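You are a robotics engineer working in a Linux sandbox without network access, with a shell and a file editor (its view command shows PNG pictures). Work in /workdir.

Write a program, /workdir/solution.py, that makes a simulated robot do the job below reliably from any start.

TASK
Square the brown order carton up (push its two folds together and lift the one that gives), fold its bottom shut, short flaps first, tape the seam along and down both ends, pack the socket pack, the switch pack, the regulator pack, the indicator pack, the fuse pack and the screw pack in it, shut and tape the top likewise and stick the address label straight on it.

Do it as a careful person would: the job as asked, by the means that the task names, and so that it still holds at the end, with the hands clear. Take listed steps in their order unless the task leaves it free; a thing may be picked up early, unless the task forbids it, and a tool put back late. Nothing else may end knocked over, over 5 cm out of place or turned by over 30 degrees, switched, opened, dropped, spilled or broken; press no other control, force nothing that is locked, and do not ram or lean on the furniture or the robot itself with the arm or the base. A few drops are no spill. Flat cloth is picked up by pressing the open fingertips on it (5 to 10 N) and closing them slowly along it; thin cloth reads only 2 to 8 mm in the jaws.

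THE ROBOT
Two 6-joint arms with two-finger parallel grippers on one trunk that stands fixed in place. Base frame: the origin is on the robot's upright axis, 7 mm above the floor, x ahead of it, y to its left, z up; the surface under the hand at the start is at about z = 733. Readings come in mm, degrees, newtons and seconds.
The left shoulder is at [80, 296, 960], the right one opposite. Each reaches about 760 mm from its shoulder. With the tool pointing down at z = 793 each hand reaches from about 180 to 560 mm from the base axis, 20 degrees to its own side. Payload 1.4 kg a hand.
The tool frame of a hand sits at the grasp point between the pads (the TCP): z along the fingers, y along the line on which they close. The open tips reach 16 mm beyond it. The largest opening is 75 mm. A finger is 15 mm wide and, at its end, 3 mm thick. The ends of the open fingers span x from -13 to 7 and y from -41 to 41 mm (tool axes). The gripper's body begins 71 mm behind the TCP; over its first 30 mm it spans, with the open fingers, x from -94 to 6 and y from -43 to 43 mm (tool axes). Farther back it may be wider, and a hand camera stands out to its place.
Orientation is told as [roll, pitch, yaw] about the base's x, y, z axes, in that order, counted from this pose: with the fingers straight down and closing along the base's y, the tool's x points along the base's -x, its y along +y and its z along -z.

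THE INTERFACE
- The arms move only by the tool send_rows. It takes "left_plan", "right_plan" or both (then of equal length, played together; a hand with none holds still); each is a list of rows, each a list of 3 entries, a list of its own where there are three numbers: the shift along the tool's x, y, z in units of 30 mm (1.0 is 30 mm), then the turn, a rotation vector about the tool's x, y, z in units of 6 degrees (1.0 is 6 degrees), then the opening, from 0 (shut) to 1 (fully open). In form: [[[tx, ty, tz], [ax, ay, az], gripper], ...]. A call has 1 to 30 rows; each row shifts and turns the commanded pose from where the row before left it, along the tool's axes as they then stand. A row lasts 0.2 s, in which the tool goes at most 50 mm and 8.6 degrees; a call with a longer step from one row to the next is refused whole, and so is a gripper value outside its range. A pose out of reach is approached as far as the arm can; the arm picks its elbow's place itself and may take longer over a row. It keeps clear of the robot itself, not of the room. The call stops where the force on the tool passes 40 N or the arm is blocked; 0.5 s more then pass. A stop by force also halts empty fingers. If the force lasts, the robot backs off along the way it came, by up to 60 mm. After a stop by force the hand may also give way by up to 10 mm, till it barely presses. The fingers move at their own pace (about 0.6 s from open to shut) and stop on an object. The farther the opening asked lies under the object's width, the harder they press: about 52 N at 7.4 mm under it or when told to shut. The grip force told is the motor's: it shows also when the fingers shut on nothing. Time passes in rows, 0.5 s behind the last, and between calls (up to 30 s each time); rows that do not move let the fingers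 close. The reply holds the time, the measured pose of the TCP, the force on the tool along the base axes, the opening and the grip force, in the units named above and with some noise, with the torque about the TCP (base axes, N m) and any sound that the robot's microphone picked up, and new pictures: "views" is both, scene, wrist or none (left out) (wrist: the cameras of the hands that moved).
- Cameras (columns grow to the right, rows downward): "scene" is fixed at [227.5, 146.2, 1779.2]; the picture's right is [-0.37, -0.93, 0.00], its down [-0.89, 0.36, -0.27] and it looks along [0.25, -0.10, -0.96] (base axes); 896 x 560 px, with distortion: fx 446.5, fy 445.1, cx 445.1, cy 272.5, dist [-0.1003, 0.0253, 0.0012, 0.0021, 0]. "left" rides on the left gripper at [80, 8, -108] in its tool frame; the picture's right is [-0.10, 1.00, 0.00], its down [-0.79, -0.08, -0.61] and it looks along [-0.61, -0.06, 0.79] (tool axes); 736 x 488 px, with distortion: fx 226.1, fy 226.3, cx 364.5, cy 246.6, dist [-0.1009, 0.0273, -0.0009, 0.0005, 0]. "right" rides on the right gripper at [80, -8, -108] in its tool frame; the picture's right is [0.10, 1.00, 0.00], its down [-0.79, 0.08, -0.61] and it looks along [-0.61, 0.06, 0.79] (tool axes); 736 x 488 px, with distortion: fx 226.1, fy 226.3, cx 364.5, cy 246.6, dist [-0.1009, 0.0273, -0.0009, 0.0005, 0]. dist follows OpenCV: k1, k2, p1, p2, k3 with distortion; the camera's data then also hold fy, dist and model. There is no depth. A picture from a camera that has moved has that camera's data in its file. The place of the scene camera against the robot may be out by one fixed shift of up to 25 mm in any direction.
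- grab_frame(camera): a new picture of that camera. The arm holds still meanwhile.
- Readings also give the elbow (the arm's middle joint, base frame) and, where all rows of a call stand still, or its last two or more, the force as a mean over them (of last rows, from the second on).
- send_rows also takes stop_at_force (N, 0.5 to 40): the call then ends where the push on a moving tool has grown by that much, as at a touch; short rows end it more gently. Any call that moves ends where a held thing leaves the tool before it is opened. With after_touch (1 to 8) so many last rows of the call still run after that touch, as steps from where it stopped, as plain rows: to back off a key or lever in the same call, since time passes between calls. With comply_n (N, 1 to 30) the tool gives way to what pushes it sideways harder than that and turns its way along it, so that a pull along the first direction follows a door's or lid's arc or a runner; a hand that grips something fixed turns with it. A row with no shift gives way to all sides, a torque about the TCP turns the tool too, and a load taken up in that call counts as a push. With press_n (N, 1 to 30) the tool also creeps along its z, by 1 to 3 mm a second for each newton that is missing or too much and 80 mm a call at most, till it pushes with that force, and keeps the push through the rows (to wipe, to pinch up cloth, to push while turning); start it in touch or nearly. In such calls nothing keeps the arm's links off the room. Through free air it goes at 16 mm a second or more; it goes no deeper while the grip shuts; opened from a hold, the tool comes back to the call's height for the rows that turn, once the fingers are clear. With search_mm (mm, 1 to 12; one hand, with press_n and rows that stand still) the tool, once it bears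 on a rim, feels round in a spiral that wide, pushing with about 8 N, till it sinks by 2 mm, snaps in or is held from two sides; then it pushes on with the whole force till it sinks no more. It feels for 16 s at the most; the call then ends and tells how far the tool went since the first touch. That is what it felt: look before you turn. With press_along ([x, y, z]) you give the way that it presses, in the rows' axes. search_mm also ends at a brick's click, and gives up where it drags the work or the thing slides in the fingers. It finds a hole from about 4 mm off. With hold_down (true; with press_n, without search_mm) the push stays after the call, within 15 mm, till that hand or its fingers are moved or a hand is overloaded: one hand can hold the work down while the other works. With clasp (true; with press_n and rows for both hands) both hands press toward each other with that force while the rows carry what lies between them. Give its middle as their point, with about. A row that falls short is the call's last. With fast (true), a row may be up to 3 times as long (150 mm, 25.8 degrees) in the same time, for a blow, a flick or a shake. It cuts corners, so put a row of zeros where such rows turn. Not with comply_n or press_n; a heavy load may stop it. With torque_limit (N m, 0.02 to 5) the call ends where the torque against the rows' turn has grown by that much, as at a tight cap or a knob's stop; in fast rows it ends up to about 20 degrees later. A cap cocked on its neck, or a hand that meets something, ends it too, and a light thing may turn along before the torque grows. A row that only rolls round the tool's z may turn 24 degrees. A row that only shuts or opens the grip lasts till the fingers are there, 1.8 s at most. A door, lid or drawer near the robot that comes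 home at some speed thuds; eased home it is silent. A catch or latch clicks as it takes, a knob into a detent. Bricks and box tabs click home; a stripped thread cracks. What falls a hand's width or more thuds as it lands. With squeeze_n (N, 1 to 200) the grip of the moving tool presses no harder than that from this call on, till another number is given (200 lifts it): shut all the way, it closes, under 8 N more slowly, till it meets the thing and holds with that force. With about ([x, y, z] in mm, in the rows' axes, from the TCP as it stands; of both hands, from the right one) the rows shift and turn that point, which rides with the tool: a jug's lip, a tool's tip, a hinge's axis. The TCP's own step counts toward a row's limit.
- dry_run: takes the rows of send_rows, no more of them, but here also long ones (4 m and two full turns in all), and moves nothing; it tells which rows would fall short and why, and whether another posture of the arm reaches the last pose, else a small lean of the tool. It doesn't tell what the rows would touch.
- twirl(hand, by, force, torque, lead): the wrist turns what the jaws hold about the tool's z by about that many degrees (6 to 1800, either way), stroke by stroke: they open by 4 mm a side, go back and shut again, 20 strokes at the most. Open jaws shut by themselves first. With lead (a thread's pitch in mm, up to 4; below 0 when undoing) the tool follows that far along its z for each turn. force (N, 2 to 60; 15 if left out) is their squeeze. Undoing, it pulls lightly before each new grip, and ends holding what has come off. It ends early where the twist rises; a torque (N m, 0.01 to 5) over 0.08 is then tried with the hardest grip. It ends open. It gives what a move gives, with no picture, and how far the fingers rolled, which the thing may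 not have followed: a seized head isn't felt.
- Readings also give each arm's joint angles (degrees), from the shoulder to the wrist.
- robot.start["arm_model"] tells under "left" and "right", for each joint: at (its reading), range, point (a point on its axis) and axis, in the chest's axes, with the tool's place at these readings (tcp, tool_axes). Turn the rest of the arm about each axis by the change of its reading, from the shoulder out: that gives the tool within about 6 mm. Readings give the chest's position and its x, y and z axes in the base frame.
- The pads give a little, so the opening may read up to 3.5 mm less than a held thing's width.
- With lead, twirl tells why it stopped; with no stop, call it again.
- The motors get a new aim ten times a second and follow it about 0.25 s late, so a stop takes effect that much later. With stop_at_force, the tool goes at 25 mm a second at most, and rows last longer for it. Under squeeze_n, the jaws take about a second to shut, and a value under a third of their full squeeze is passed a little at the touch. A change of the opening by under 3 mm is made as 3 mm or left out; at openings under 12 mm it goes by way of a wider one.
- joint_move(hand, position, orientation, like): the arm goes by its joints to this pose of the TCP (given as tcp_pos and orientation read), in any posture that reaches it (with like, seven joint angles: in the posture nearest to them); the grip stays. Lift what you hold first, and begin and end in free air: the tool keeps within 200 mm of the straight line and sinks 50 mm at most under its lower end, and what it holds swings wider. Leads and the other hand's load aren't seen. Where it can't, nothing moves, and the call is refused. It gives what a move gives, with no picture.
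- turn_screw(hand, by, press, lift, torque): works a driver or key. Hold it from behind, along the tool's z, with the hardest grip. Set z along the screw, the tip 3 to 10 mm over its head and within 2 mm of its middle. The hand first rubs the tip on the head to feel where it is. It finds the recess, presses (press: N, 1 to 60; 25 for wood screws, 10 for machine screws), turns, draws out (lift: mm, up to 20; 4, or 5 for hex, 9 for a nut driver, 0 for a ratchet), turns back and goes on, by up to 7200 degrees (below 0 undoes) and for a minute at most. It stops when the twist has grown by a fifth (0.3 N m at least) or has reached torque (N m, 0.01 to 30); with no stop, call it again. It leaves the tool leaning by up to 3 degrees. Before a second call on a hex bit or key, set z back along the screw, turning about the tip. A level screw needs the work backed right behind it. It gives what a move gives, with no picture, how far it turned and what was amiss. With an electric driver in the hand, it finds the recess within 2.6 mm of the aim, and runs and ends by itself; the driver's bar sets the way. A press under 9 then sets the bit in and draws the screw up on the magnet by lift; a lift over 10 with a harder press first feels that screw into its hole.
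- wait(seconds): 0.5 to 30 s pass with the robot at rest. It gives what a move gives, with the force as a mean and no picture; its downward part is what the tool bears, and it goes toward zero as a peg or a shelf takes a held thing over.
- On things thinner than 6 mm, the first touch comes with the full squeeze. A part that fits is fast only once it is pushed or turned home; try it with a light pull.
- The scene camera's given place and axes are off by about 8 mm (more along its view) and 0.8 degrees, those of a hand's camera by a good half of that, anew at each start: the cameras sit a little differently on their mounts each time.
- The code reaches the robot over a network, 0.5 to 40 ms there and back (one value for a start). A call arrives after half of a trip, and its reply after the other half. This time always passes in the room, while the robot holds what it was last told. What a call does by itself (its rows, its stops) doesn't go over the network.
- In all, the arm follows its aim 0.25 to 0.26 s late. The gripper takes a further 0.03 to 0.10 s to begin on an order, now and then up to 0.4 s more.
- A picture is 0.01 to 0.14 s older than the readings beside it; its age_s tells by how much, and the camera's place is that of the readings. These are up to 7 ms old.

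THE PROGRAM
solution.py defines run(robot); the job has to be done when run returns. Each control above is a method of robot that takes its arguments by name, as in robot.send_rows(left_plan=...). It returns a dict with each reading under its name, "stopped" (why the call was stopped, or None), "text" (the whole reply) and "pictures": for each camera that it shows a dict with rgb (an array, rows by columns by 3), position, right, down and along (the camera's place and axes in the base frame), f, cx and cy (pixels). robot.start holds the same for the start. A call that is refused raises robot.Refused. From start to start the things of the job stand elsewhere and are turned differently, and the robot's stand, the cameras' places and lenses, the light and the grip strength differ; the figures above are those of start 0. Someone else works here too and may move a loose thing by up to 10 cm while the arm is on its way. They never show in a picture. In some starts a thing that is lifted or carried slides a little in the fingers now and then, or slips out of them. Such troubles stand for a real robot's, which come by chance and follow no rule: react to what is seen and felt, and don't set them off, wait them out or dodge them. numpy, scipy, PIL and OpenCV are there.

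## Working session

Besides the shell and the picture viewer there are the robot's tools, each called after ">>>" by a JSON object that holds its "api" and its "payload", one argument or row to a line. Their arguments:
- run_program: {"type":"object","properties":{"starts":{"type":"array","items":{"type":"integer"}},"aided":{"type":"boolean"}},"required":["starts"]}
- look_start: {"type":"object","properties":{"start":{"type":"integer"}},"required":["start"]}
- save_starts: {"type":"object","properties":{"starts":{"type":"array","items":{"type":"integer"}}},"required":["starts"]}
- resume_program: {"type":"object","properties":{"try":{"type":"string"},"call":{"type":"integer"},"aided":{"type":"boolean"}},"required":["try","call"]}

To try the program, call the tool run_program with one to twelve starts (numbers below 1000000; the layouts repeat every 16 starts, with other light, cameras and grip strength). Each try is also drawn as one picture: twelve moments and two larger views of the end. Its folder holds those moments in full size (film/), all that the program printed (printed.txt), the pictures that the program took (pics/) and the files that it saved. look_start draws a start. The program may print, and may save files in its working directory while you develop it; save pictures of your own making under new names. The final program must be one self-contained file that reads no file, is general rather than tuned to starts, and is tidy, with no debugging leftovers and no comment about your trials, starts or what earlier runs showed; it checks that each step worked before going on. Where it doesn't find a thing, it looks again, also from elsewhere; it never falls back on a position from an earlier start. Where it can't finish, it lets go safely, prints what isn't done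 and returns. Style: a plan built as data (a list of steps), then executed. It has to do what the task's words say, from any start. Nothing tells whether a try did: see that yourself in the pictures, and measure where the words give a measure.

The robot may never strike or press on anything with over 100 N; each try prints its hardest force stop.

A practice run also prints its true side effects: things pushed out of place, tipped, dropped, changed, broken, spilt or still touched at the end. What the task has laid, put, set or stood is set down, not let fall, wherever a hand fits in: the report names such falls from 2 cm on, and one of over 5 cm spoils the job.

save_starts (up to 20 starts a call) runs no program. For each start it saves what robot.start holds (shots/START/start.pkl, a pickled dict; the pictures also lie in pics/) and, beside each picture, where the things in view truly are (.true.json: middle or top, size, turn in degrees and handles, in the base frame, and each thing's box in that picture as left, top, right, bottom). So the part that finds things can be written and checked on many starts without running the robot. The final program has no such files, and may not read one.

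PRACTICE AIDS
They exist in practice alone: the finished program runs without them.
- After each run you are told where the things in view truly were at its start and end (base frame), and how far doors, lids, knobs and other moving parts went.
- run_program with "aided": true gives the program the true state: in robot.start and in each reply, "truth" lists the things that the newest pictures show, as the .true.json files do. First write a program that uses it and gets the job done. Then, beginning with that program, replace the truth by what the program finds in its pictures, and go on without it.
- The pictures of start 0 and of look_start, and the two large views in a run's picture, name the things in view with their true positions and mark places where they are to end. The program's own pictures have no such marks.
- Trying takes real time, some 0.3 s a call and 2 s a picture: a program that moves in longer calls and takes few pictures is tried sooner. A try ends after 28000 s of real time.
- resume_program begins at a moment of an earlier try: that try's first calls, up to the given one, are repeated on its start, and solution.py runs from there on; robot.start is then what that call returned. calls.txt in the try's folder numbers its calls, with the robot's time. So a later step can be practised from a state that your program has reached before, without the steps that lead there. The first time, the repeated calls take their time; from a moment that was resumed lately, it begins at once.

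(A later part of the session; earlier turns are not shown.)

```bash
cd /workdir && cat src/d_world.py src/e_job.py
```

```text
# ---------------------------------------------------------------- the things of the job

PACKS = {"socket pack": ("green", (50, 62, 44)), "switch pack": ("navy", (50, 62, 44)),
         "regulator pack": ("orange", (50, 60, 42)), "indicator pack": ("red", (48, 60, 28)),
         "fuse pack": ("yellow", (48, 60, 32)), "screw pack": ("white", (40, 55, 30))}
# The carton, outside: half its length and width, its board, and a flap's length.
LONG, WIDE, BOARD, FLAP = 113.5, 78.5, 3.5, 75.0
# How high the short flaps' creases lie over the table.
UPTURNED_RIM, UPRIGHT_RIM = 178.0, 106.0


def pack_shape(colour, size):
    x, y, z = size
    return [(colour, block(-x / 2, x / 2, -y / 2, y / 2, z - .1 if colour == "white" else 0, z))]


def lying_carton(opening):
    """The carton on its front wall, top flaps towards x; its end walls stand at the opening angle."""
    c, s = cs(opening)
    inner = [vec(110, BOARD), vec(-110, BOARD), vec(-110 - 150 * c, BOARD + 150 * s), vec(110 - 150 * c, BOARD + 150 * s)]
    walls = []
    for a, b, half in zip(inner, inner[1:] + inner[:1], (128.5, 125, 128.5, 125)):
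        out = BOARD * unit(vec(a[1] - b[1], b[0] - a[0]))
        walls.append(("brown", prism([a, b, b + out, a + out], -half, half)[..., [2, 0, 1]]))
    return walls


def standing_carton(rim, opening, *folds):
    """The carton with four flaps up, folded by these angles: the left, right, far and near one."""
    parts = [block(-WIDE, WIDE, -LONG, LONG, 0, BOARD)] if rim == UPRIGHT_RIM else []
    for side, fold in zip((90, -90, 0, 180), folds):
        out, half, height = (LONG, WIDE, rim) if side % 180 else (WIDE, LONG, rim + BOARD)
        flap = block(-BOARD / 2, BOARD / 2, BOARD - half, half - BOARD, 0, FLAP) @ rot(EY, -fold).T
        parts += [solid @ rot(EZ, side).T for solid in (block(out - BOARD, out, -half, half, 0, height),
                                                        flap + (out - BOARD / 2, 0, height))]
    return [("brown", solid - solid[..., :1] * cs(opening)[0] * EY) for solid in parts]


def tipped_carton():
    """The carton on its back wall, its shut bottom towards x."""
    return [("brown", block(-100, 85, -LONG, LONG, 0, 2 * WIDE))]


# The carton's shape, and what shapes it at first, after each quarter turn away from the robot.
STANCES = [(lying_carton, (90,)), (partial(standing_carton, UPTURNED_RIM), (90, 0, 0, 0, 0)),
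           (tipped_carton, ()), (partial(standing_carton, UPRIGHT_RIM), (90, 0, 0, 0, 0))]
LYING, UPTURNED, TIPPED, UPRIGHT = range(4)
GUN_BULK = [(-45, 0, 30, 16), (-10, 0, 30, 16), (103, 0, 30, 28), (153, 0, 30, 28), (103, 50, 30, 28),
            (153, 50, 30, 28), (195, -15, 27, 25), (233, -33, 15, 14), (233, -33, 45, 14)]


def gun_shape():
    """The tape gun on its side, from the middle of its handle: head, roll, hub and handle."""
    return [(None, prism([(50, -30), (247, -45), (247, -19), (150, 50)], 0, 54)),
            ("amber", prism(disc(128.5, 25, 53), 5.5, 54.5)), ("scarlet", prism(disc(128.5, 25, 33), 54, 55)),
            ("scarlet", block(-59.5, 67, -10, 10, 15, 44.5))]


def feeder_shape():
    """The feeder, from the middle of its label, whose free end lies towards -x."""
    return [(None, block(-33, 85, -60, 60, 0, 75)), ("white", block(-57, 57, -38, 38, 75.4, 75.5))]


def board_shape():
    return [("white", block(0, 70, -210, 210, 0, 450))]


class World:
    """Where the things are, as far as the hands' cameras have shown."""

    def __init__(self, arms):
        self.arms, self.level, self.grey, self.limits = arms, 741.0, {}, colours()
        self.carton, self.stance = Thing("carton", self, lying_carton, (0, 0, 0, 2)), LYING
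        self.gun = Thing("tape gun", self, gun_shape, weight=(4.5, vec(115, 15, 26)), bulk=GUN_BULK)
        self.feeder = Thing("label feeder", self, feeder_shape)
        self.board = Thing("board", self, board_shape)
        self.packs = [Thing(name, self, partial(pack_shape, colour, (x, y, z)), weight=(.8, z / 2 * EZ),
                            bulk=[(i * (x / 2 - 11), j * (y / 2 - 11), 14, 14) for i in (-1, 1) for j in (-1, 1)])
                      for name, (colour, (x, y, z)) in PACKS.items()]
        self.things = [self.carton, self.gun, self.feeder, *self.packs]
        self.corner = NOTHING

    def pose(self, x):
        return vec(x[0], x[1], self.level), rot(EZ, x[2])

    def tabletop(self, *bounds):
        """A block in the axes of the table, counted from its near left corner."""
        origin, axes = self.pose(self.corner)
        return origin + block(*bounds) @ axes.T

    def solids(self, *without):
        return [solid for thing in (*self.things, self.board) if thing not in without and thing.holder is None
                for _, solid in thing.parts()]

    def learn_colours(self, views):
        spots = GRID[65:165:2, 80:330:2] + self.level * EZ
        for hand, arm in self.arms.items():
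            own = [view for view in views if view.arm is arm]
            tint = np.median([view.tint() for view in own], 0)
            shades = np.vstack([lookup(view.rgb, pixels)[lookup(view.free, pixels) > .9]
                                for view in own for pixels in [view.project(spots)]]) / tint
            self.grey[hand] = tint * np.median(shades.max(1)[shades.min(1) > .75 * shades.max(1)])
        self.balance(views)
        green, brown = (np.median(hue_image(np.vstack([view.rgb[view.mask[colour] > 0][::9] / view.grey
                                                       for view in views])[None])[0], 0) for colour in ("green", "brown"))
        self.limits = colours(float(np.clip(green[0] - 119, -9, 9)), float(brown[1]))
        self.balance(views)

    def balance(self, views):
        for view in views:
            view.balance(self.grey[view.arm.hand], self.limits)
        return views

    def adjust(self, residuals, x, spread, noise, rounds):
        """Fits both arms' trims together with some further unknowns."""
        left, right = self.arms.values()

        def whole(y):
            left.trim, right.trim = y[:21].copy(), y[21:42].copy()
            return residuals(y[42:])

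        y, r = solve(whole, np.concatenate([left.trim, right.trim, x]), np.concatenate([TRIM_SPREAD, TRIM_SPREAD, spread]),
                     noise, rounds, np.concatenate([TRIM, TRIM, x]))
        return y[42:], r

    def trim_roughly(self, views):
        marks = [landmark(views, colour) for colour in ("green", "yellow", "red", "orange")]

        def residuals(x):
            poses = {view: view.pose() for view in views}
            return 226 * np.concatenate([unit((point - poses[view][0]) @ poses[view][1]) - ray
                                         for point, (_, sights) in zip(x.reshape(-1, 3), marks) for view, ray in sights])

        x = np.concatenate([point for point, _ in marks])
        for noise in (15, 4):
            x, r = self.adjust(residuals, x, np.tile((60, 60, 8), len(marks)), noise, 3)

    def trim_finely(self, views, things, radii):
        for radius in radii:
            matches = [(view, k, match) for view in views for k, thing in enumerate(things)
                       for match, _ in [edges(view, thing, self.things, radius)] if len(match[0])]

            def residuals(x):
                self.level = x[-1]
                for thing, values in zip(things, x[:-1].reshape(-1, 4)):
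                    thing.x[:3], thing.halo = values[:3], values[3]
                poses, corners = {view: view.pose() for view in views}, [thing.corners() for thing in things]
                return np.concatenate([misses(poses[view], corners[k], match) - things[k].halo
                                       for view, k, match in matches])

            x = vec(*np.ravel([(*thing.x[:3], thing.halo) for thing in things]), self.level)
            r = self.adjust(residuals, x, vec(*(20, 20, 10, .2) * len(things), 20), max(.8, radius / 5), 2)[1]
        return r

    def spot(self, thing, views, known, exact=True):
        """Searches the whole table for a thing, away from those known; gives how well it fits."""
        allowed = np.ones(GRID.shape[:2], np.uint8)
        for other in known:
            for _, solid in other.parts() if other is not thing else ():
                paint(allowed, solid, 0)
        if thing is not self.board:
            paint(allowed, np.vstack([self.board.corners(), self.board.corners() + 400 * EX]), 0)
        layers = {colour: self.level + solid[..., 2].max() for colour, solid in thing.build(*thing.x[3:]) if colour}
        yaws = range(-180, 180, 6) if thing is self.gun else range(-90, 90, 6)
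        if thing is self.board:
            layers, yaws, allowed = {"white": self.level + 10}, range(-24, 25, 3), allowed * (GRID[..., 0] > 540)
        places, fits = search(thing, views, layers, yaws, cv2.erode(allowed, np.ones((7, 7)))), []
        thing.x[:3] = places[0]
        if not exact:
            return None
        for place in places:
            for turn in (0, 90) if thing in self.packs else (0,):
                thing.x[:3] = place + turn * EZ
                fits.append((refine(thing, views, known), list(thing.x)))
        fit, thing.x[:] = max(fits)
        return fit

    def find_corner(self, views):
        """The table's near and left edges: the lines along which the picture changes most."""
        chart = np.log(overhead(views, "white", self.level) + .2)
        middles = np.array([thing.corners().mean(0) for thing in self.things])

        def contrast(point, inward, span):
            if ((middles - point) @ inward).min() < 15:
                return -np.inf
            line = point + np.arange(*span, 12)[:, None] * cross(EZ, inward)
            inner, outer = lookup(chart, np.array([np.maximum(line, (140, -999, 0)) + side * inward - GRID[0, 0]
                                                   for side in (4, -4)])[..., 1::-1] / CELL) * 255
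            return np.clip(inner - outer, -.1, .15).sum()

        _, near, yaw = max((contrast(near * EX, heading(yaw), (-450, 650)), near, yaw)
                           for near in range(150, 460, 3) for yaw in np.arange(-22, 22, .5))
        _, left = max((contrast(near * EX + left * heading(yaw + 90), heading(yaw - 90), (20, 450)), left)
                      for left in range(540, 760, 3))
        self.corner = near * EX + left * heading(yaw + 90) + yaw * EZ

    def turn_carton_right(self, views):
        """Of the flat carton's two like turns, takes the one that has its flaps' slits in the right place."""
        origin, axes = self.carton.pose()
        other = vec(*(origin - 150 * axes[:, 1])[:2], wrap(self.carton.x[2] + 180), 2)

        def slits(x):
            origin, axes = self.carton.pose(x)
            points = origin + np.array([[(t, u, 11) for u in range(-56, -23)] for t in (-110, -90, -70, 70, 90, 110)]) @ axes.T
            lines = [line for view in views for pixels in [view.project(points)]
                     for line in lookup(view.rgb, pixels)[..., 0][lookup(view.free, pixels).min(1) > .5]]
            return np.mean([line.min() / (np.median(line) + 1e-6) for line in lines])

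        self.carton.x = min(self.carton.x, other, key=slits)

    def survey(self, views):
        self.learn_colours(views)
        self.trim_roughly(views)
        self.spot(self.board, views, [], False)
        for i, thing in enumerate(self.things):
            self.spot(thing, views, self.things[:i], False)
        self.turn_carton_right(views)
        self.trim_finely(views, self.things, (14, 8, 5))
        self.turn_carton_right(views)
        fits = {thing: self.spot(thing, views, self.things) for thing in self.things[1:]}
        r = self.trim_finely(views, [self.carton, *(thing for thing in fits if fits[thing] > .25)], (4, 3))
        self.spot(self.board, views, [], False)
        self.find_corner(views)
        return fits, r

    def find_carton(self, views):
        cover(self.carton, views, "brown", vec(25, 25, 12, 20, 30, 30, 30, 30)[:len(self.carton.x)])
        return refine(self.carton, views, self.things)

    def stand(self, stance, place):
        self.stance, (self.carton.build, shape) = stance, STANCES[stance]
        self.carton.x = vec(*place[:3], *shape)

    def find(self, thing, views):
        """Looks for a thing where it was and then everywhere; tells whether it was found."""
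        before = thing.x.copy()
        if thing is self.carton:
            fit = self.find_carton(views)
        else:
            fit = refine(thing, views, self.things, (12, 6, 3))
            near = fit, list(thing.x)
            if fit < .6:
                fit, thing.x[:] = max(near, (self.spot(thing, views, self.things) - .1, list(thing.x)))
        note(self, thing, before, fit)  #DEV
        if fit < .3:
            thing.x = before
        return fit >= .3


# ---------------------------------------------------------------- getting about and looking

BODY = block(-100, 145, -425, 425, 600, 890)
HOME = (-10, 0, 90, 60, 90, 0)
VIAS = [HOME, (-30, 10, 90, 10, 60, 0), (15, -10, 80, 50, 90, 0)]
# Postures that show the table from many sides, so that the arms' own errors come out.
SURVEY = [(12, 14, 147, -34, 43, 58), (52, -16, 136, 17, 110, 49), (4, 30, 101, -8, 24, 91), (4, 36, 91, 79, 55, 77),
          (-23, 27, 110, 73, 64, 33), (21, 30, 83, 39, 51, 13), (-19, 40, 78, 67, 26, -78), (-34, -12, 142, -5, 22, -67),
          (-23, 9, 137, -21, 48, -63), (23, 30, 87, 55, 52, -107), (44, -15, 137, 49, 116, -108)]
OVERVIEW = [(20, -8, 112, 60, 128, -96), (40, 9, 70, 79, 119, -101), (1, 14, 50, 78, 118, -79)]


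class Job(Rig):
    """The robot together with what it knows of the room."""

    def __init__(self, robot):
        super().__init__(robot)
        self.world = World(self.arm)
        self.station = self.gun_home = None

    def other(self, hand):
        return self.right if hand == "left" else self.left

    def scene(self, *without):
        return Scene([BODY, self.world.tabletop(0, 900, -1700, 50, -60, 0), *self.world.solids(*without)])

    def ease(self, hand, ways, scene, skip=TIP_BALLS):
        """How well some poses suit the arm: the least of its room and of twice its joints' slack."""
        arm = self.arm[hand]
        ease = 2 * min(map(arm.slack, ways))
        return ease - 100 if ease < 0 else min(ease, *(scene.room(arm.balls(way)[skip:ARM_BALLS]) for way in ways))

    def easiest(self, hand, make, options, *without):
        """Of the options for a function that makes ways, the first that suits well, or else the best."""
        scene, best = self.scene(*without), (-np.inf, None)
        for option in options:
            best = max(best, (self.ease(hand, make(*option), scene), option), key=lambda pair: pair[0])
            if best[0] >= 16:
                break
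        if best[0] < 8 or VERBOSE: print('  !ease', hand, round(best[0]), best[1])  #DEV
        return make(*best[1])

    def route(self, hand, goal, others):
        """The shortest chain of joint moves that keeps clear of the room and of the other arm's balls."""
        arm, scene = self.arm[hand], self.scene()
        ends = [arm.goal.but(force=NOTHING), goal]
        vias = [end.but(up * EZ - back * end.R[:, 2]) for end in ends for up, back in ((60, 0), (150, 0), (40, 80))]
        vias += [arm.posture(arm.joints(end) - lift) for end in ends for lift in vec((0, 20, 0, 0, 0, 0), (0, 45, 0, 0, 0, 0))]
        nodes = ends + [via.but(grip=goal.grip) for via in vias + list(map(arm.posture, VIAS)) if arm.slack(via) > 1]
        joints = list(map(arm.joints, nodes))

        def room(way):
            spheres = arm.balls(way.but(grip=goal.grip if norm(way.p - arm.goal.p) > 70 else None))
            return min(scene.room(spheres), apart(spheres, others) - 15)

        tight = [(end.p, room(end)) for end in ends]

        @lru_cache(None)
        def spare(i, j):
            ways = map(arm.posture, np.linspace(joints[i], joints[j], 3 + int(length(i, j) / 3)))
            return min(room(way) - min(22, *(min(had, 16) + .12 * norm(way.p - p) - 4 for p, had in tight)) for way in ways)

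        def length(i, j):
            return norm((joints[i] - joints[j]) * (1, 1, 1, .6, .5, .4))

        chains = [(0, *between, 1) for count in range(3) for between in itertools.permutations(range(2, len(nodes)), count)]
        best = (-np.inf, None)
        for stops in sorted(chains, key=lambda stops: sum(map(length, stops, stops[1:])) + 5 * len(stops)):
            best = max(best, (min(map(spare, stops, stops[1:])), stops))
            if best[0] >= 0:
                break
        if best[0] < 0 or tight[1][1] < 5: print('  !route', hand, round(best[0]), best[1], [round(t[1]) for t in tight], goal.point)  #DEV
        if best[0] < -25:
            raise Trouble(f"the {hand} hand has no free way")
        return [nodes[i] for i in best[1][1:]]

    def travel(self, **goals):
        """Through free air; both hands go at once where they cannot meet."""
        where = {hand: arm.balls(arm.goal) for hand, arm in self.arm.items()}
        paths = {}
        for hand in sorted(goals, key=lambda hand: -apart(self.arm[hand].balls(goals[hand]), where[self.other(hand).hand])):
            arm = self.arm[hand]
            pace = (28, 4.5) if arm.load[0] > 2 else (38, 6.8)
            paths[hand] = arm.swing(self.route(hand, goals[hand], where[self.other(hand).hand]), *pace)
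            where[hand] = arm.balls(goals[hand])
        if len(paths) == 2 and all(apart(*(self.arm[hand].balls(path[min(i, len(path) - 1)]) for hand, path in paths.items())) > 40
                                   for i in range(max(map(len, paths.values())))):
            self.play(paths)
        else:
            for hand, path in paths.items():
                self.play({hand: path})

    def go_home(self, *hands):
        self.travel(**{hand: self.arm[hand].posture(HOME) for hand in hands})

    def shoot(self, *hands):
        pictures = self.pictures(hands)
        return [View(pictures[hand], self.arm[hand], self.other(hand)) for hand in hands]

    def views(self, *hands):
        return self.world.balance(self.shoot(*hands))

    def gaze(self, hand, target):
        """A pose from which the hand's camera looks down on the target."""
        line = (target - shoulder(hand)) * (1, 1, 0)
        radius = np.clip(norm(line) - 310, 150, 280)
        eye = shoulder(hand) * (1, 1, 0) + unit(line) * radius + (self.world.level + 390) * EZ
        return Way(eye, aim(bearing(line), min(76, bearing((norm(line) - radius, eye[2] - target[2])) + 28)), CAMERA, 75)

    def behold(self, thing):
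        """Views of a thing from both empty hands."""
        hands = [hand for hand, arm in self.arm.items() if not arm.load[0]]
        self.travel(**{hand: self.gaze(hand, thing.corners().mean(0)) for hand in hands})
        return self.views(*hands)

    def overview(self):
        views, hands = [], [hand for hand, arm in self.arm.items() if not arm.load[0]]
        for q in OVERVIEW:
            self.travel(**{hand: self.arm[hand].posture(q, 75) for hand in hands})
            views += self.views(*hands)
        return views

    def find(self, thing, views=None):
        """Finds a thing in these views, or from over it, or else from all round."""
        if not any(self.world.find(thing, look()) for look in
                   [lambda: views] * bool(views) + [partial(self.behold, thing), self.overview]):
            raise Trouble(f"the {thing.name} is nowhere to be seen")


def survey(job):
    views = []
    job.swing(**{hand: arm.posture(HOME, 75) for hand, arm in job.arm.items()})
    for q in SURVEY + OVERVIEW:
        job.swing(**{hand: arm.posture(q) for hand, arm in job.arm.items()})
        views += job.shoot(*HANDS)
    job.world.survey(views)
    job.station = choose_station(job.world)
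    for arm in job.arm.values():
        arm.rest()


def choose_station(world):
    """Where the carton is worked on: between the arms, well on the table and clear of the feeder."""
    edge = world.corner[:2] @ cs(world.corner[2]) / cs(world.corner[2])[0]
    x = np.clip(edge + 110, 425, 460)
    return vec(x, max(0, *(y + 320 - max(0, far - x - 70) for far, y, _ in world.feeder.corners())), 0)
```

```bash
cd /workdir && cat src/f_things.py
```

```text
# ---------------------------------------------------------------- taking things and setting them down

def hover(way):
    return way.but(38 * EZ - 30 * way.R[:, 2], grip=min(75, way.grip + 36))


def grasp_ease(job, hand, grasp, x, scene):
    way = grasp.on(*job.world.pose(x)).but(grip=min(75, grasp.grip + 20))
    ease = job.ease(hand, [way, hover(way)], scene)
    return ease if ease < 0 else min(ease, job.ease(hand, [way.but(8 * EZ)], scene, 0))


def usable(job, hand, thing, grasps, *places, least=5):
    """Those grasps that suit the thing where it lies and at these places, the easy ones first."""
    scene = job.scene(thing)
    eases = [min(grasp_ease(job, hand, grasp, x, scene) for x in (thing.x, *places)) for grasp in grasps]
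    return [grasps[i] for i in sorted(range(len(grasps)), key=lambda i: -min(eases[i], 12)) if eases[i] >= least]


def holds(arm, width):
    return -5 < arm.width - width < 4.5


def reseat(thing):
    """Tells the arm where the weight and the bulk of what it holds now are."""
    seat, (weight, middle) = thing.seat(), thing.weight
    thing.holder.load = weight, (middle - seat.p) @ seat.R
    thing.holder.cargo = np.column_stack([(thing.bulk[:, :3] - seat.p) @ seat.R, thing.bulk[:, 3]])


def part_with(thing):
    """Notes that the thing is out of the hand, about where the hand had it."""
    origin, axes = thing.pose()
    thing.holder.load, thing.holder.cargo = (0, NOTHING), np.zeros((0, 4))
    thing.holder, thing.x = None, vec(*origin[:2], bearing(axes[:, 0]))


def take(job, hand, thing, grasp, squeeze):
    arm, expected = job.arm[hand], grasp.on(*thing.pose())
    job.travel(**{hand: hover(expected)})
    job.find(thing, job.views(hand))
    way = grasp.on(*thing.pose())
    if norm(hover(way).p - arm.goal.p) > 20 or angle(way.R, arm.goal.R) > 20:
        raise Trouble(f"the {thing.name} lies elsewhere now")
    job.move(14, **{hand: [hover(way).but(-20 * EZ), way.but(grip=min(75, way.grip + 20))]})
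    job.jaws(hand, 0, 6, squeeze_n=squeeze)
    if not holds(arm, grasp.grip):
        raise Trouble(f"the jaws closed to {arm.width:.0f} mm on the {thing.name}")
    thing.holder, thing.grasp, thing.source, thing.x = arm, grasp, thing.x, np.zeros(3)
    reseat(thing)
    job.move(14, **{hand: hover(way).but(grip=0)})
    check_hold(thing)


def check_hold(thing):
    if not holds(thing.holder, thing.grasp.grip):
        raise Trouble(f"the {thing.name} has slipped")


def gauge_seat(job, thing, views):
    """Measures how the thing sits between the jaws."""
    before = thing.x.copy()
    fit = refine(thing, views, job.world.things, (14, 8, 4, 3))
    note(job.world, thing, before, fit)  #DEV
    if fit < .2:
        thing.x = before
    reseat(thing)


def release(job, thing, play):
    """Opens the jaws by so much."""
    arm = thing.holder
    check_hold(thing)
    part_with(thing)
    job.jaws(arm.hand, 0, 1)
    job.jaws(arm.hand, min(75, thing.grasp.grip + play), squeeze_n=200)


def put(job, thing, x):
    hand = thing.holder.hand

    def down():
        return thing.seat().but(grip=0).on(*job.world.pose(x))

    job.travel(**{hand: hover(down()).but(grip=0)})
    gauge_seat(job, thing, job.views(hand))
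    way = down()
    job.move(12, **{hand: [way.but(30 * EZ), way.but(4 * EZ), way.but(EZ), way.but(-2 * EZ)]})
    release(job, thing, 20)
    job.move(20, **{hand: hover(way).but(grip=None)})


def berths(job, hand, thing, turns, room):
    """Free places for the thing within the hand's reach: first those with that much room around them."""
    world = job.world
    gap = gaps([*work_zone(job), *world.solids(thing), world.tabletop(-500, -15, -1800, 200), world.tabletop(-500, 900, -10, 400)])
    outline = np.vstack([np.linspace(solid[0], np.roll(solid[0], 1, 0), 4).reshape(-1, 3) for _, solid in thing.build()])
    places = []
    for azimuth, turn in itertools.product(SIDE[hand] * np.arange(-15, 80, 3), turns):
        middles = shoulder(hand) + np.arange(220, 530, 12)[:, None] * heading(azimuth)
        free = gap(middles[:, None] + outline @ rot(EZ, azimuth + turn).T).min(1)
        places += [(-min(had, room), -k, abs(azimuth), *middle[:2], azimuth + turn)
                   for k, (middle, had) in enumerate(zip(middles, free)) if had >= 8]
    return [vec(*place[3:]) for place in sorted(places)]


def berth(job, hand, thing, grasps, later, turns, room):
    """One of the grasps, and a free place to take the thing to, at which one of the later grasps suits."""
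    scene = job.scene(thing)
    for x in berths(job, hand, thing, turns, room):
        if any(grasp_ease(job, hand, grasp, x, scene) >= 11 for grasp in later):
            for grasp in grasps[:4]:
                if grasp_ease(job, hand, grasp, x, scene) >= 9:
                    return grasp, x
    raise Trouble(f"there is no free place for the {thing.name}")


def in_the_way(job, thing):
    return gaps(work_zone(job))(thing.corners()).min() < 2


# ---------------------------------------------------------------- the tape gun

# To carry the gun, the hand's camera is on the side of the handle's end; to tape, on that of the roll.
CARRYING = [Way(vec(along, 0, 24), aim(0, pitch), grip=20) for pitch, along in ((90, 30), (78, 32), (66, 35), (55, 38))]
TAPING = [Way(vec(35, 0, 24), aim(180, 105), grip=20)]


def park_gun(job):
    """Leaves the gun beside the work, turned so that the hand can take it for taping."""
    gun = job.world.gun
    if not in_the_way(job, gun) and usable(job, "right", gun, TAPING):
        return
    grasp, x = berth(job, "right", gun, usable(job, "right", gun, CARRYING + TAPING, least=2), TAPING,
                     (90, -90, 105, -105, 78, -78), 30)
    print('  park', x)  #DEV
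    take_gun(job, grasp)
    put(job, gun, x)
    job.find(gun, job.views("right"))


def take_gun(job, grasp):
    gun = job.world.gun
    try:
        take(job, "right", gun, grasp, 200)
    finally:
        if job.gun_home is None and gun.holder:
            job.gun_home = gun.source


def return_gun(job):
    gun = job.world.gun
    if not usable(job, "right", gun, CARRYING + TAPING, job.gun_home, least=0):
        grasp, x = berth(job, "right", gun, usable(job, "right", gun, CARRYING + TAPING, least=2), CARRYING[2:3],
                         (90, -90, 78, -78), 30)
        take_gun(job, grasp)
        put(job, gun, x)
    for grasp in usable(job, "right", gun, CARRYING + TAPING, job.gun_home, least=0)[:1]:
        take_gun(job, grasp)
        put(job, gun, job.gun_home)
        job.find(gun, job.views("right"))
    if norm((gun.x - job.gun_home)[:2]) > 20 or abs(wrap(gun.x[2] - job.gun_home[2])) > 10:
        raise Trouble("the tape gun is not back in its place")


# ---------------------------------------------------------------- the packs

PACK_SQUEEZE = 14
# Where each pack goes in the carton (across, along, over the table), and the fingers' pitch and lean there.
SLOTS = {"socket pack": (33, 14, 7, 91, 11), "switch pack": (-29, 14, 7, 91, -9),
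         "regulator pack": (33, -53, 7, 67, 11), "indicator pack": (-29, -53, 7, 67, -8),
         "fuse pack": (30, 8, 49, 89, 9), "screw pack": (-27, 8, 49, 89, -5)}


def pack_grasps(pack, pitches, azimuths=(90, -90), skews=(0,), back=5):
    x, y, z = PACKS[pack.name][1]
    return [Way((z - 13) * EZ - back * heading(azimuth), aim(azimuth + skew, pitch), TIP, x if azimuth % 180 else y)
            for skew in skews for pitch in pitches for azimuth in azimuths]


def packing_grasps(pack):
    pitch = SLOTS[pack.name][3]
    return pack_grasps(pack, [pitch], back=7 if pitch < 80 else -5)


def draw_in(job, pack):
    """Pulls a pack that is out of easy reach nearer, with a fingertip on its top."""
    world, height = job.world, PACKS[pack.name][1][2]
    gap = gaps([*world.solids(pack), world.tabletop(-500, 0, -1800, 200), world.tabletop(-500, 900, -10, 400)])
    line = (pack.pose()[0] - shoulder("left")) * (1, 1, 0)
    corners = pack.corners()
    pulls = [far * heading(bearing(-line) + turn) for far in (30, 50, 70, 90, 110) for turn in range(-90, 91, 15)]
    pulls = [pull for pull in pulls if gap(corners + pull).min() >= 12
             and gap(corners + np.linspace(pull / 4, pull, 6)[:, None]).min() >= 4]
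    if not pulls:
        raise Trouble(f"the {pack.name} is hemmed in")
    pull = min(pulls, key=lambda pull: max(400, norm(line + pull)) - min(30, gap(corners + pull).min()))

    def stroke(pitch, roll):
        top = Way(pack.pose()[0] + (height + 2) * EZ + 6 * unit(pull), aim(bearing(line), pitch, roll), TIP, 0)
        return [top.but(40 * EZ - 30 * unit(line)), top.but(10 * EZ), top, top.but(force=-3 * EZ),
                top.but(pull / 8, force=unit(pull) - 3 * EZ), top.but(pull, force=unit(pull) - 3 * EZ),
                top.but(pull), top.but(pull + 45 * EZ)]

    options = [(pitch, roll) for pitch in (60, 50, 42, 35, 30) for roll in (0, 90, -90)]
    job.travel(left=job.easiest("left", stroke, options)[0].but(grip=75))
    job.find(pack, job.views("left"))
    ways = job.easiest("left", stroke, options)
    if norm(ways[0].point - job.left.goal.point) > 20:
        raise Trouble(f"the {pack.name} lies elsewhere now")
    job.travel(left=ways[0])
    job.move(10, left=ways[1:])
    pack.x[:2] += pull[:2]
    job.jaws("left", 75)
    job.find(pack, job.views("left"))


def ready(job, pack):
    """Sees to it that the pack lies beside the work, where the hand can take it for packing."""
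    for _ in range(5):
        if not in_the_way(job, pack) and usable(job, "left", pack, packing_grasps(pack)):
            return
        grasps = usable(job, "left", pack, pack_grasps(pack, (85, 70, 58, 48), (90, -90, 0, 180))
                        + pack_grasps(pack, (70, 58, 48), skews=(12, -12)))
        if not grasps:
            print('  draw', pack.name, pack.x)  #DEV
            draw_in(job, pack)
            continue
        grasp, x = berth(job, "left", pack, grasps, packing_grasps(pack), (-90, 90, 0, 180), 28)
        print('  stage', pack.name, pack.x, x)  #DEV
        take(job, "left", pack, grasp, PACK_SQUEEZE)
        put(job, pack, x)
    raise Trouble(f"the {pack.name} is out of reach")


def gather_packs(job, only_in_the_way):
    for pack in sorted(job.world.things[3:], key=lambda pack: norm(pack.pose()[0] - shoulder("left"))):
        if in_the_way(job, pack) or not only_in_the_way:
            ready(job, pack)


def stow(job, name):
    world = job.world
    pack, carton = next(pack for pack in world.packs if pack.name == name), world.carton
    across, along, height, _, lean = SLOTS[name]
    if pack not in world.things:
        return
    place_carton(job, packing_place(job), 30, 10, False)
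    ready(job, pack)
    grasp = usable(job, "left", pack, packing_grasps(pack))[0]
    take(job, "left", pack, grasp, PACK_SQUEEZE)

    def way(up, share):
        tilt = 14 + share * (lean - 14)
        axes = rot(EY, -tilt) @ rot(EZ, 0 if grasp.R[1, 0] > 0 else 180)
        origin = vec(18 + share * (across - 18), along, height + 25 * abs(cs(tilt)[1]) + up)
        return pack.seat().but(grip=0).on(origin, axes).on(*carton.pose())

    job.travel(left=way(205 - height, 0), right=job.gaze("right", carton.pose()[0]))
    views = job.views(*HANDS)
    gauge_seat(job, pack, views)
    before = carton.x.copy()
    job.find(carton, views)
    if abs(carton.x - before)[:3].max() > 20:
        raise Trouble("the carton stands elsewhere now")
    ways = [way(190 - height, 0), way(110 - height, .55), way(58 - .6 * height, 1), way(3, 1), way(-2, 1)]
    print('  slot', [round(job.ease('left', [w], job.scene())) for w in ways], round(job.left.slack(way(205 - height, 0))), job.left.joints(ways[-1]).round())  #DEV
    job.move(12, left=ways)
    release(job, pack, 7)
    world.things.remove(pack)
    job.move(16, left=[way.but(grip=None) for way in ways[2::-1]] + [ways[0].but(10 * EZ, grip=75)])
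    peek(job, *HANDS)  #DEV
```

```bash
cd /workdir && cat src/g_carton.py
```

```text
# ---------------------------------------------------------------- squaring the carton up

FLAT_MIDDLE = vec(0, -75, 0)


def is_flat(world):
    return world.stance == LYING and world.carton.x[3] < 25


def flat_path(job):
    """The places through which the flat carton slides to where it is squared up, clear of the board."""
    world = job.world
    origin, axes = world.carton.pose()
    start, end = origin + axes @ FLAT_MIDDLE, job.station + 70 * EY + FLAT_MIDDLE
    foot, facing = world.board.pose()
    path = []
    for t in np.linspace(0, 1, 9):
        yaw = wrap(world.carton.x[2]) * (1 - t)
        x = vec(*(start + t * (end - start) - rot(EZ, yaw) @ FLAT_MIDDLE)[:2], yaw, 2)
        x[:2] -= facing[:2, 0] * max(0, ((world.carton.corners(x) - foot) @ facing[:, 0]).max() + 25) * (0 < t < 1)
        path.append(x)
    return path


def work_zone(job):
    """Shapes that cover all that the carton and the hands sweep over, low on the table."""
    zone = [job.station + block(-170, 150, -275, 275)]
    return zone + [job.world.carton.corners(x) for x in (flat_path(job) if is_flat(job.world) else [None])]


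def slide_flat(job):
    """Slides the flat carton to the station under two fingertips."""
    world, carton = job.world, job.world.carton
    for _ in range(5):
        job.find(carton)
        path = flat_path(job)
        if norm((path[0] - path[-1])[:2]) < 15 and abs(path[0][2]) < 6:
            return
        if any(in_the_way(job, thing) for thing in (world.gun, *world.packs)):
            park_gun(job)
            gather_packs(job, True)
            continue
        path = [x for x in path if abs(x[2] - path[0][2]) < 80]
        spots = sorted((vec(0, 35, 9), vec(0, -185, 9)), key=lambda spot: -spot[1] * cs(path[len(path) // 2][2])[0])

        def stroke(hand, spot, pitch, turn):
            points = [origin + axes @ spot for origin, axes in map(world.pose, path)]
            ways = [Way(point, aim(bearing(point - shoulder(hand)) - SIDE[hand] * turn, pitch), PAD, 0,
                        1.4 * unit(point - last) - 4 * EZ) for last, point in zip(points[:1] + points, points)]
            first, last = (way.but(force=NOTHING) for way in (ways[0], ways[-1]))
            return [first.but(45 * EZ), first, *ways, last, last.but(45 * EZ)]

        strokes = {hand: job.easiest(hand, partial(stroke, hand, spot), itertools.product((62, 52, 44, 38), (15, 0)))
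                   for hand, spot in zip(HANDS, spots)}
        job.travel(**{hand: ways[0] for hand, ways in strokes.items()})
        job.move(12, **strokes)
        carton.x = path[-1]
    raise Trouble("the flat carton does not slide")


def square_up(job):
    """Pushes the two folds together, lifts the right one, and bends the creases past square."""
    carton = job.world.carton
    if is_flat(job.world):
        slide_flat(job)
    pose = carton.pose()
    back = vec(0, 13, 15)

    def left(u, z, push=0):
        return Way(vec(0, u, z), rot(EX, -36) @ tool(vec(.1, 0, -1), -EX), TIP, 0,
                   -push * EY - (z < 3) * (1 + .1 * push) * EZ).on(*pose)

    def right(u, z, push=0, against=115, lean=20, out=.1):
        return Way(vec(0, u, z), rot(EX, lean) @ tool(vec(out, 0, -1), -EX), back, 20,
                   push * unit(vec(0, against - u, 4 - z))).on(*pose)

    def span():
        return norm(job.left.point() - job.right.point())

    if is_flat(job.world):
        job.travel(left=left(127, 60), right=right(-274, 60))
        job.move(15, left=left(123, 2), right=right(-271, 7))
        job.move(5, left=left(119, 2, 5), right=right(-262, 7, 5))
        job.move(8, right=right(-250, 70, 5))
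        flat = span()
        for push in range(9, 28, 3):
            job.move(5, left=left(118, 2, push), right=right(-250, 70, push))
            print('   push', push, round(flat, 1), round(span(), 1), angles())  #DEV
            if span() < 335:
                raise Trouble("a finger slid off the carton's fold")
            if span() < flat - 5:
                break
        else:
            raise Trouble("the carton does not open")
        carton.x[3] = 25
    elif carton.x[3] < 65:
        c, s = cs(carton.x[3])
        job.travel(left=left(135, 60), right=right(-130 - 150 * c, 150 * s + 50, lean=25))
        job.move(10, left=left(121, 2), right=right(-120 - 150 * c, 150 * s + 2, lean=25))
    shift = 0
    if carton.x[3] < 65:
        for opening, shift, z in ((35, 5, 2), (55, 5, 2), (65, -5, 14), (80, -35, 14), (95, -65, 14)):
            c, s = cs(opening)
            if opening > carton.x[3]:
                job.move(8, left=left(115 + shift - (z - 2) * c / s, z, 2 / s),
                         right=right(shift - 110 - 150 * c, 150 * s + 2, 2 / s, shift + 110, 2.5 + opening / 2, .2))
        job.move(right=job.right.goal.but(force=-4 * EZ), left=job.left.goal.but(force=NOTHING))
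        job.move(15, left=[left(shift + 141, 18), left(shift + 176, 94), left(shift + 256, 144)])
    else:
        c, s = cs(carton.x[3])
        top = right(-103 - 150 * c, 150 * s + 7, lean=50, out=.2)
        job.travel(right=top.but(40 * EZ))
        job.move(10, right=[top, top.but(force=-4 * EZ)])
    for opening, push in ((105, 4), (115, 3), (125, 3), (135, 2.5), (142, 2.5), (125, 1.5), (110, 1), (95, 0)):
        c, s = cs(opening)
        job.move(8, right=right(shift - 110 - 150 * c, 150 * s + 6, lean=50, out=.2).but(force=-push * EZ))
        print('   over', opening, angles())  #DEV
    job.move(right=job.right.goal.but(50 * EZ))
    job.world.stand(LYING, carton.x[:3] + shift * pose[1][:, 1])
    job.find(carton)
    if abs(carton.x[3] - 90) > 12:
        raise Trouble("the carton does not stand square")


# ---------------------------------------------------------------- turning and shifting the carton

# For each stance: where the fingertips clasp an end wall, how far the carton reaches from the robot,
# and the height of the point that will be its middle after the turn.
CLASPS = {LYING: (vec(0, 0, 90), 128.5, WIDE), UPTURNED: (vec(-12, 0, 104), WIDE, 100), TIPPED: (vec(-3, 0, 90), 85, WIDE)}


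def roll_over(job, stance):
    """Clasps the end walls between both hands and gives the carton a quarter turn away from the robot."""
    world, carton = job.world, job.world.carton
    if world.stance > stance:
        return
    spot, far, middle = CLASPS[stance]
    start, end = carton.x[:3].copy(), job.station + (spot[2] - middle - spot[0]) * EX

    def clasp(turn, up=0, push=0, gap=0):
        (c, s), (inward, slant) = cs(turn), cs(12 + turn / 15)
        point, way = vec(spot[0], 0, spot[2] * c + (far - spot[0]) * s + up), rot(EY, 10 + turn) @ EX
        return {hand: Way(point + side * (LONG + gap) * EY, tool(way * slant - side * inward * EY, -way), PAD, 52,
                          -side * push * EY).on(*world.pose(start + (end - start) * turn / 90))
                for hand, side in SIDE.items()}

    def follow(speed, *clasps):
        job.move(speed, 4, **{hand: [ways[hand] for ways in clasps] for hand in HANDS})

    job.travel(**clasp(0, gap=28))
    follow(8, clasp(0, gap=-2), clasp(0, push=7))
    print('   span', round(norm(job.left.point() - job.right.point())), angles())  #DEV
    if abs(norm(job.left.point() - job.right.point()) - 2 * LONG) > 15:
        raise Trouble("the hands missed the carton's end walls")
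    follow(10, *(clasp(turn, 18, 7) for turn in range(0, 91, 15)))
    world.stand(stance + 1, job.station)
    follow(5, clasp(90, push=7), clasp(90))
    follow(10, clasp(90, gap=20), clasp(90, 15, gap=35))
    job.find(carton)


def tape_place(job):
    return vec(job.station[0], .4 * job.station[1] - 15, 57)


def packing_place(job):
    return vec(job.station[0] - 15, 75, 0)


def place_carton(job, goal, near=12, straight=5, look=True):
    """Slides and turns the standing carton, pinched between a fingertip of each hand."""
    world, carton = job.world, job.world.carton
    for _ in range(6):
        start = carton.x[:3].copy()
        if norm((goal - start)[:2]) < near and abs(goal[2] - start[2]) < straight:
            return
        share = (30 - start[2]) / (goal[2] - start[2] + 1e-6)
        end = start + (goal - start) * (share if 0 < share < 1 and abs(start[2] - 30) > 8 < abs(goal[2] - 30) else 1)
        out, half, spot = (EY, LONG, -25 * EX) if start[2] + end[2] < 60 else (EX, WIDE, 45 * EY)

        def pinch(hand, pitch, slant):
            def way(t, off, push=0):
                origin, axes = world.pose(start + (end - start) * t)
                normal = SIDE[hand] * axes @ out
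                point = origin + axes @ spot + (half + 3 + off) * normal + (rim(world) - 18) * EZ
                turn = np.clip(wrap(bearing(point - shoulder(hand)) - bearing(-normal)), -slant, slant)
                return Way(point, aim(bearing(-normal) + turn, pitch), TIP, 0, -push * normal)

            return [way(0, 30), way(0, 0), *(way(t, 0, 4) for t in np.linspace(0, 1, 5)), way(1, 0), way(1, 30)]

        options = [(15, 25), (15, 38), (28, 25), (15, 48), (28, 38), (40, 20), (15, 56), (28, 50), (38, 38)]
        ways = {hand: job.easiest(hand, partial(pinch, hand), options, carton) for hand in HANDS}
        job.travel(**{hand: ways[hand][0] for hand in HANDS})
        job.move(8, 4, **ways)
        carton.x[:3] = end
        job.find(carton)
    raise Trouble("the carton does not go to its place")


def bring_carton(job, place):
    place_carton(job, place(job))


# ---------------------------------------------------------------- folding the flaps

def rim(world):
    return UPRIGHT_RIM if world.stance == UPRIGHT else UPTURNED_RIM


def fold_flaps(job, short):
    """Bends two facing flaps in together, each hand pushing as hard as its flap needs, and holds them
    there until the creases have set."""
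    carton = job.world.carton
    first, out, half, height = (4, EY, LONG, rim(job.world)) if short else (6, EX, WIDE, rim(job.world) + BOARD)
    last = 88 if not short else 138 if job.world.stance == UPRIGHT else 150
    origin, axes = carton.pose()

    def way(hand, fold, push=0, off=0):
        (c, s), outward = cs(fold), SIDE[hand] * out
        normal, (level, down) = outward * c + EZ * s, cs(30 + .27 * fold)
        R = (tool(.15 * EX - outward * level - EZ * down, outward) if short
             else aim({"left": -95, "right": 55}[hand] - carton.x[2], 30 + .1 * fold))
        point = outward * (half - BOARD / 2) + height * EZ + 58 * (EZ * c - outward * s) + (5 + off) * normal
        return Way(point, R, TIP, 0, -push * normal).on(origin, axes)

    def reached(hand):
        tip = (job.arm[hand].point() - origin) @ axes
        return bearing((tip[2] - height, half - BOARD / 2 - SIDE[hand] * tip @ out)) + 5

    fold, push = 10, dict.fromkeys(HANDS, 3 if short else 5)
    job.travel(**{hand: way(hand, 0, off=28) for hand in HANDS})
    job.move(10, **{hand: way(hand, 0) for hand in HANDS})
    for _ in range(30):
        job.move(6, **{hand: way(hand, fold, push[hand]) for hand in HANDS})
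        lag = {hand: fold - reached(hand) for hand in HANDS}
        trace('fold', fold, *push.values(), *lag.values())  #DEV
        push = {hand: np.clip(push[hand] + .15 * lag[hand], 0, 12) for hand in HANDS}
        if max(lag.values()) < 7:
            if fold == last:
                break
            fold = min(last, fold + 12)
    else:
        raise Trouble("a flap does not give")
    job.move(5, **{hand: way(hand, last + 2 * (not short), push[hand] if short else 12) for hand in HANDS})
    print('   held', vec(*push.values()), vec(*map(reached, HANDS)), angles())  #DEV
    job.wait(30)
    job.move(10, **{hand: [way(hand, last - 25, 1), *(way(hand, fold) for fold in range(last - 45, 35, -20)),
                           way(hand, 40, off=30)] for hand in HANDS})
    carton.x[first:first + 2] = 90 if short else 55
    job.find(carton)
    if carton.x[first:first + 2].min() < (65 if short else 35):
        raise Trouble("a flap sprang back")


# ---------------------------------------------------------------- taping

ROLLER = vec(233, -33, 30)


def tape_seam(job):
    """Holds the long flaps shut with the left hand and rolls tape up one end, along the seam and down the other."""
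    world, carton, gun = job.world, job.world.carton, job.world.gun
    top = rim(world) + 2 * BOARD

    def roller(along, up, lean, push=NOTHING, across=0):
        c, s = cs(lean)
        seat, axes = gun.seat(), np.array([(0, -s, -c), (0, -c, s), (-1, 0, 0)]).T
        return Way(vec(across, along, top + up), axes @ seat.R, (ROLLER - seat.p) @ seat.R, 0, push).on(*carton.pose())

    def roll(stops, push):
        origin, axes = carton.pose()
        across = 0
        for along, up, lean in stops:
            off = (job.right.point() - origin) @ axes - (0, along, top + up)
            across = np.clip(across - .5 * off[0], -10, 10)
            give = abs(unit(push)) * np.clip(off, -9, 9)
            job.move(5, 2, right=roller(along + give[1], up + give[2], lean, push, across))
            trace('roll', along, up, *((job.right.point() - origin) @ axes - (0, along, top + up)))  #DEV
            if abs((job.right.point() - origin) @ axes - (0, along, top + up)).max() > 25:
                raise Trouble("the roller left the seam")

    def astride(up, grip, push):
        return Way(vec(0, 20, top + 2 + up), aim(-90, 37), PAD, grip, -push * EZ).on(*carton.pose())

    def aside(along, azimuth, pitch, twist):
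        way = Way(vec(60, along, top + 2), aim(azimuth - carton.x[2], pitch, twist), TIP, 0).on(*carton.pose())
        return [way.but(25 * EZ), way, way.but(force=-12 * EZ)]

    place_carton(job, tape_place(job), 18, 6)
    park_gun(job)
    take_gun(job, TAPING[0])
    job.travel(left=job.gaze("left", carton.pose()[0] + top * EZ), right=roller(-165, 0, 8))
    views = job.views(*HANDS)
    gauge_seat(job, gun, views)
    before = carton.x.copy()
    job.find(carton, views[:1])
    if abs(carton.x - before)[:3].max() > 15:
        raise Trouble("the carton stands elsewhere now")
    carton.x = before
    job.travel(left=astride(85, 75, 0))
    job.move(8, left=[astride(35, 75, 0), astride(22, 60, 4), astride(10, 52, 8), astride(0, 49, 14)])
    print('   shut', job.left.point() - job.left.goal.point, angles())  #DEV
    if abs(job.left.point()[2] - job.left.goal.point[2]) > 10:
        raise Trouble("the long flaps do not shut")

    job.heard, wall = "", LONG + 13
    job.move(10, right=roller(-140, -45, 12))
    job.move(5, 2, right=roller(-wall, -45, 12, EY))
    roll([(-wall, up, 12) for up in (-45, -35, -25, -15, -10)], 4.5 * EY)
    job.move(5, 2, right=[roller(-wall, -10, 12), roller(-129, 8, 12), roller(-118, 19, 12), roller(-96, 18, 12),
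                          roller(-96, 13, 12, -EZ)])
    roll([(along, 13, 17 + along / 20) for along in range(-96, -20, 6)], -5 * EZ)
    job.move(10, left=[astride(0, 49, 0), astride(25, 0, 0).but(20 * carton.pose()[1][:, 1])])
    hold = job.easiest("left", aside, [(20, -80, 35, -90), (50, -90, 35, -90), (70, -95, 35, -90)])
    job.move(12, left=hold)
    roll([(along, 13, 22 + .27 * along) for along in range(-15, 100, 6)], -5 * EZ)
    job.move(5, 2, right=[roller(100, 13, 50), roller(118, 20, 53), roller(132, 8, 56), roller(132, -12, 56),
                          roller(wall, -12, 56, -EY)])
    roll([(wall, up, 56) for up in range(-12, -50, -6)], -4.5 * EY)
    job.move(5, 2, right=[roller(wall, -48, 48, -2 * EY), roller(wall + 1, -48, 40, -2 * EY), roller(wall + 5, -48, 34),
                          roller(150, -40, 40), roller(150, 45, 40)])
    rips, cut = job.heard.count("rip,") + job.heard.count("rip\n"), "snap" in job.heard
    print('   tape', rips, cut)  #DEV
    job.move(12, left=[hold[1], hold[0].but(30 * EZ)])
    carton.x[6:] = 90
    job.go_home("left")
    put(job, gun, gun.source)
    job.find(carton)
    if carton.x[6:].min() < 75 or not cut:
        raise Trouble("the tape does not hold the flaps")
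```

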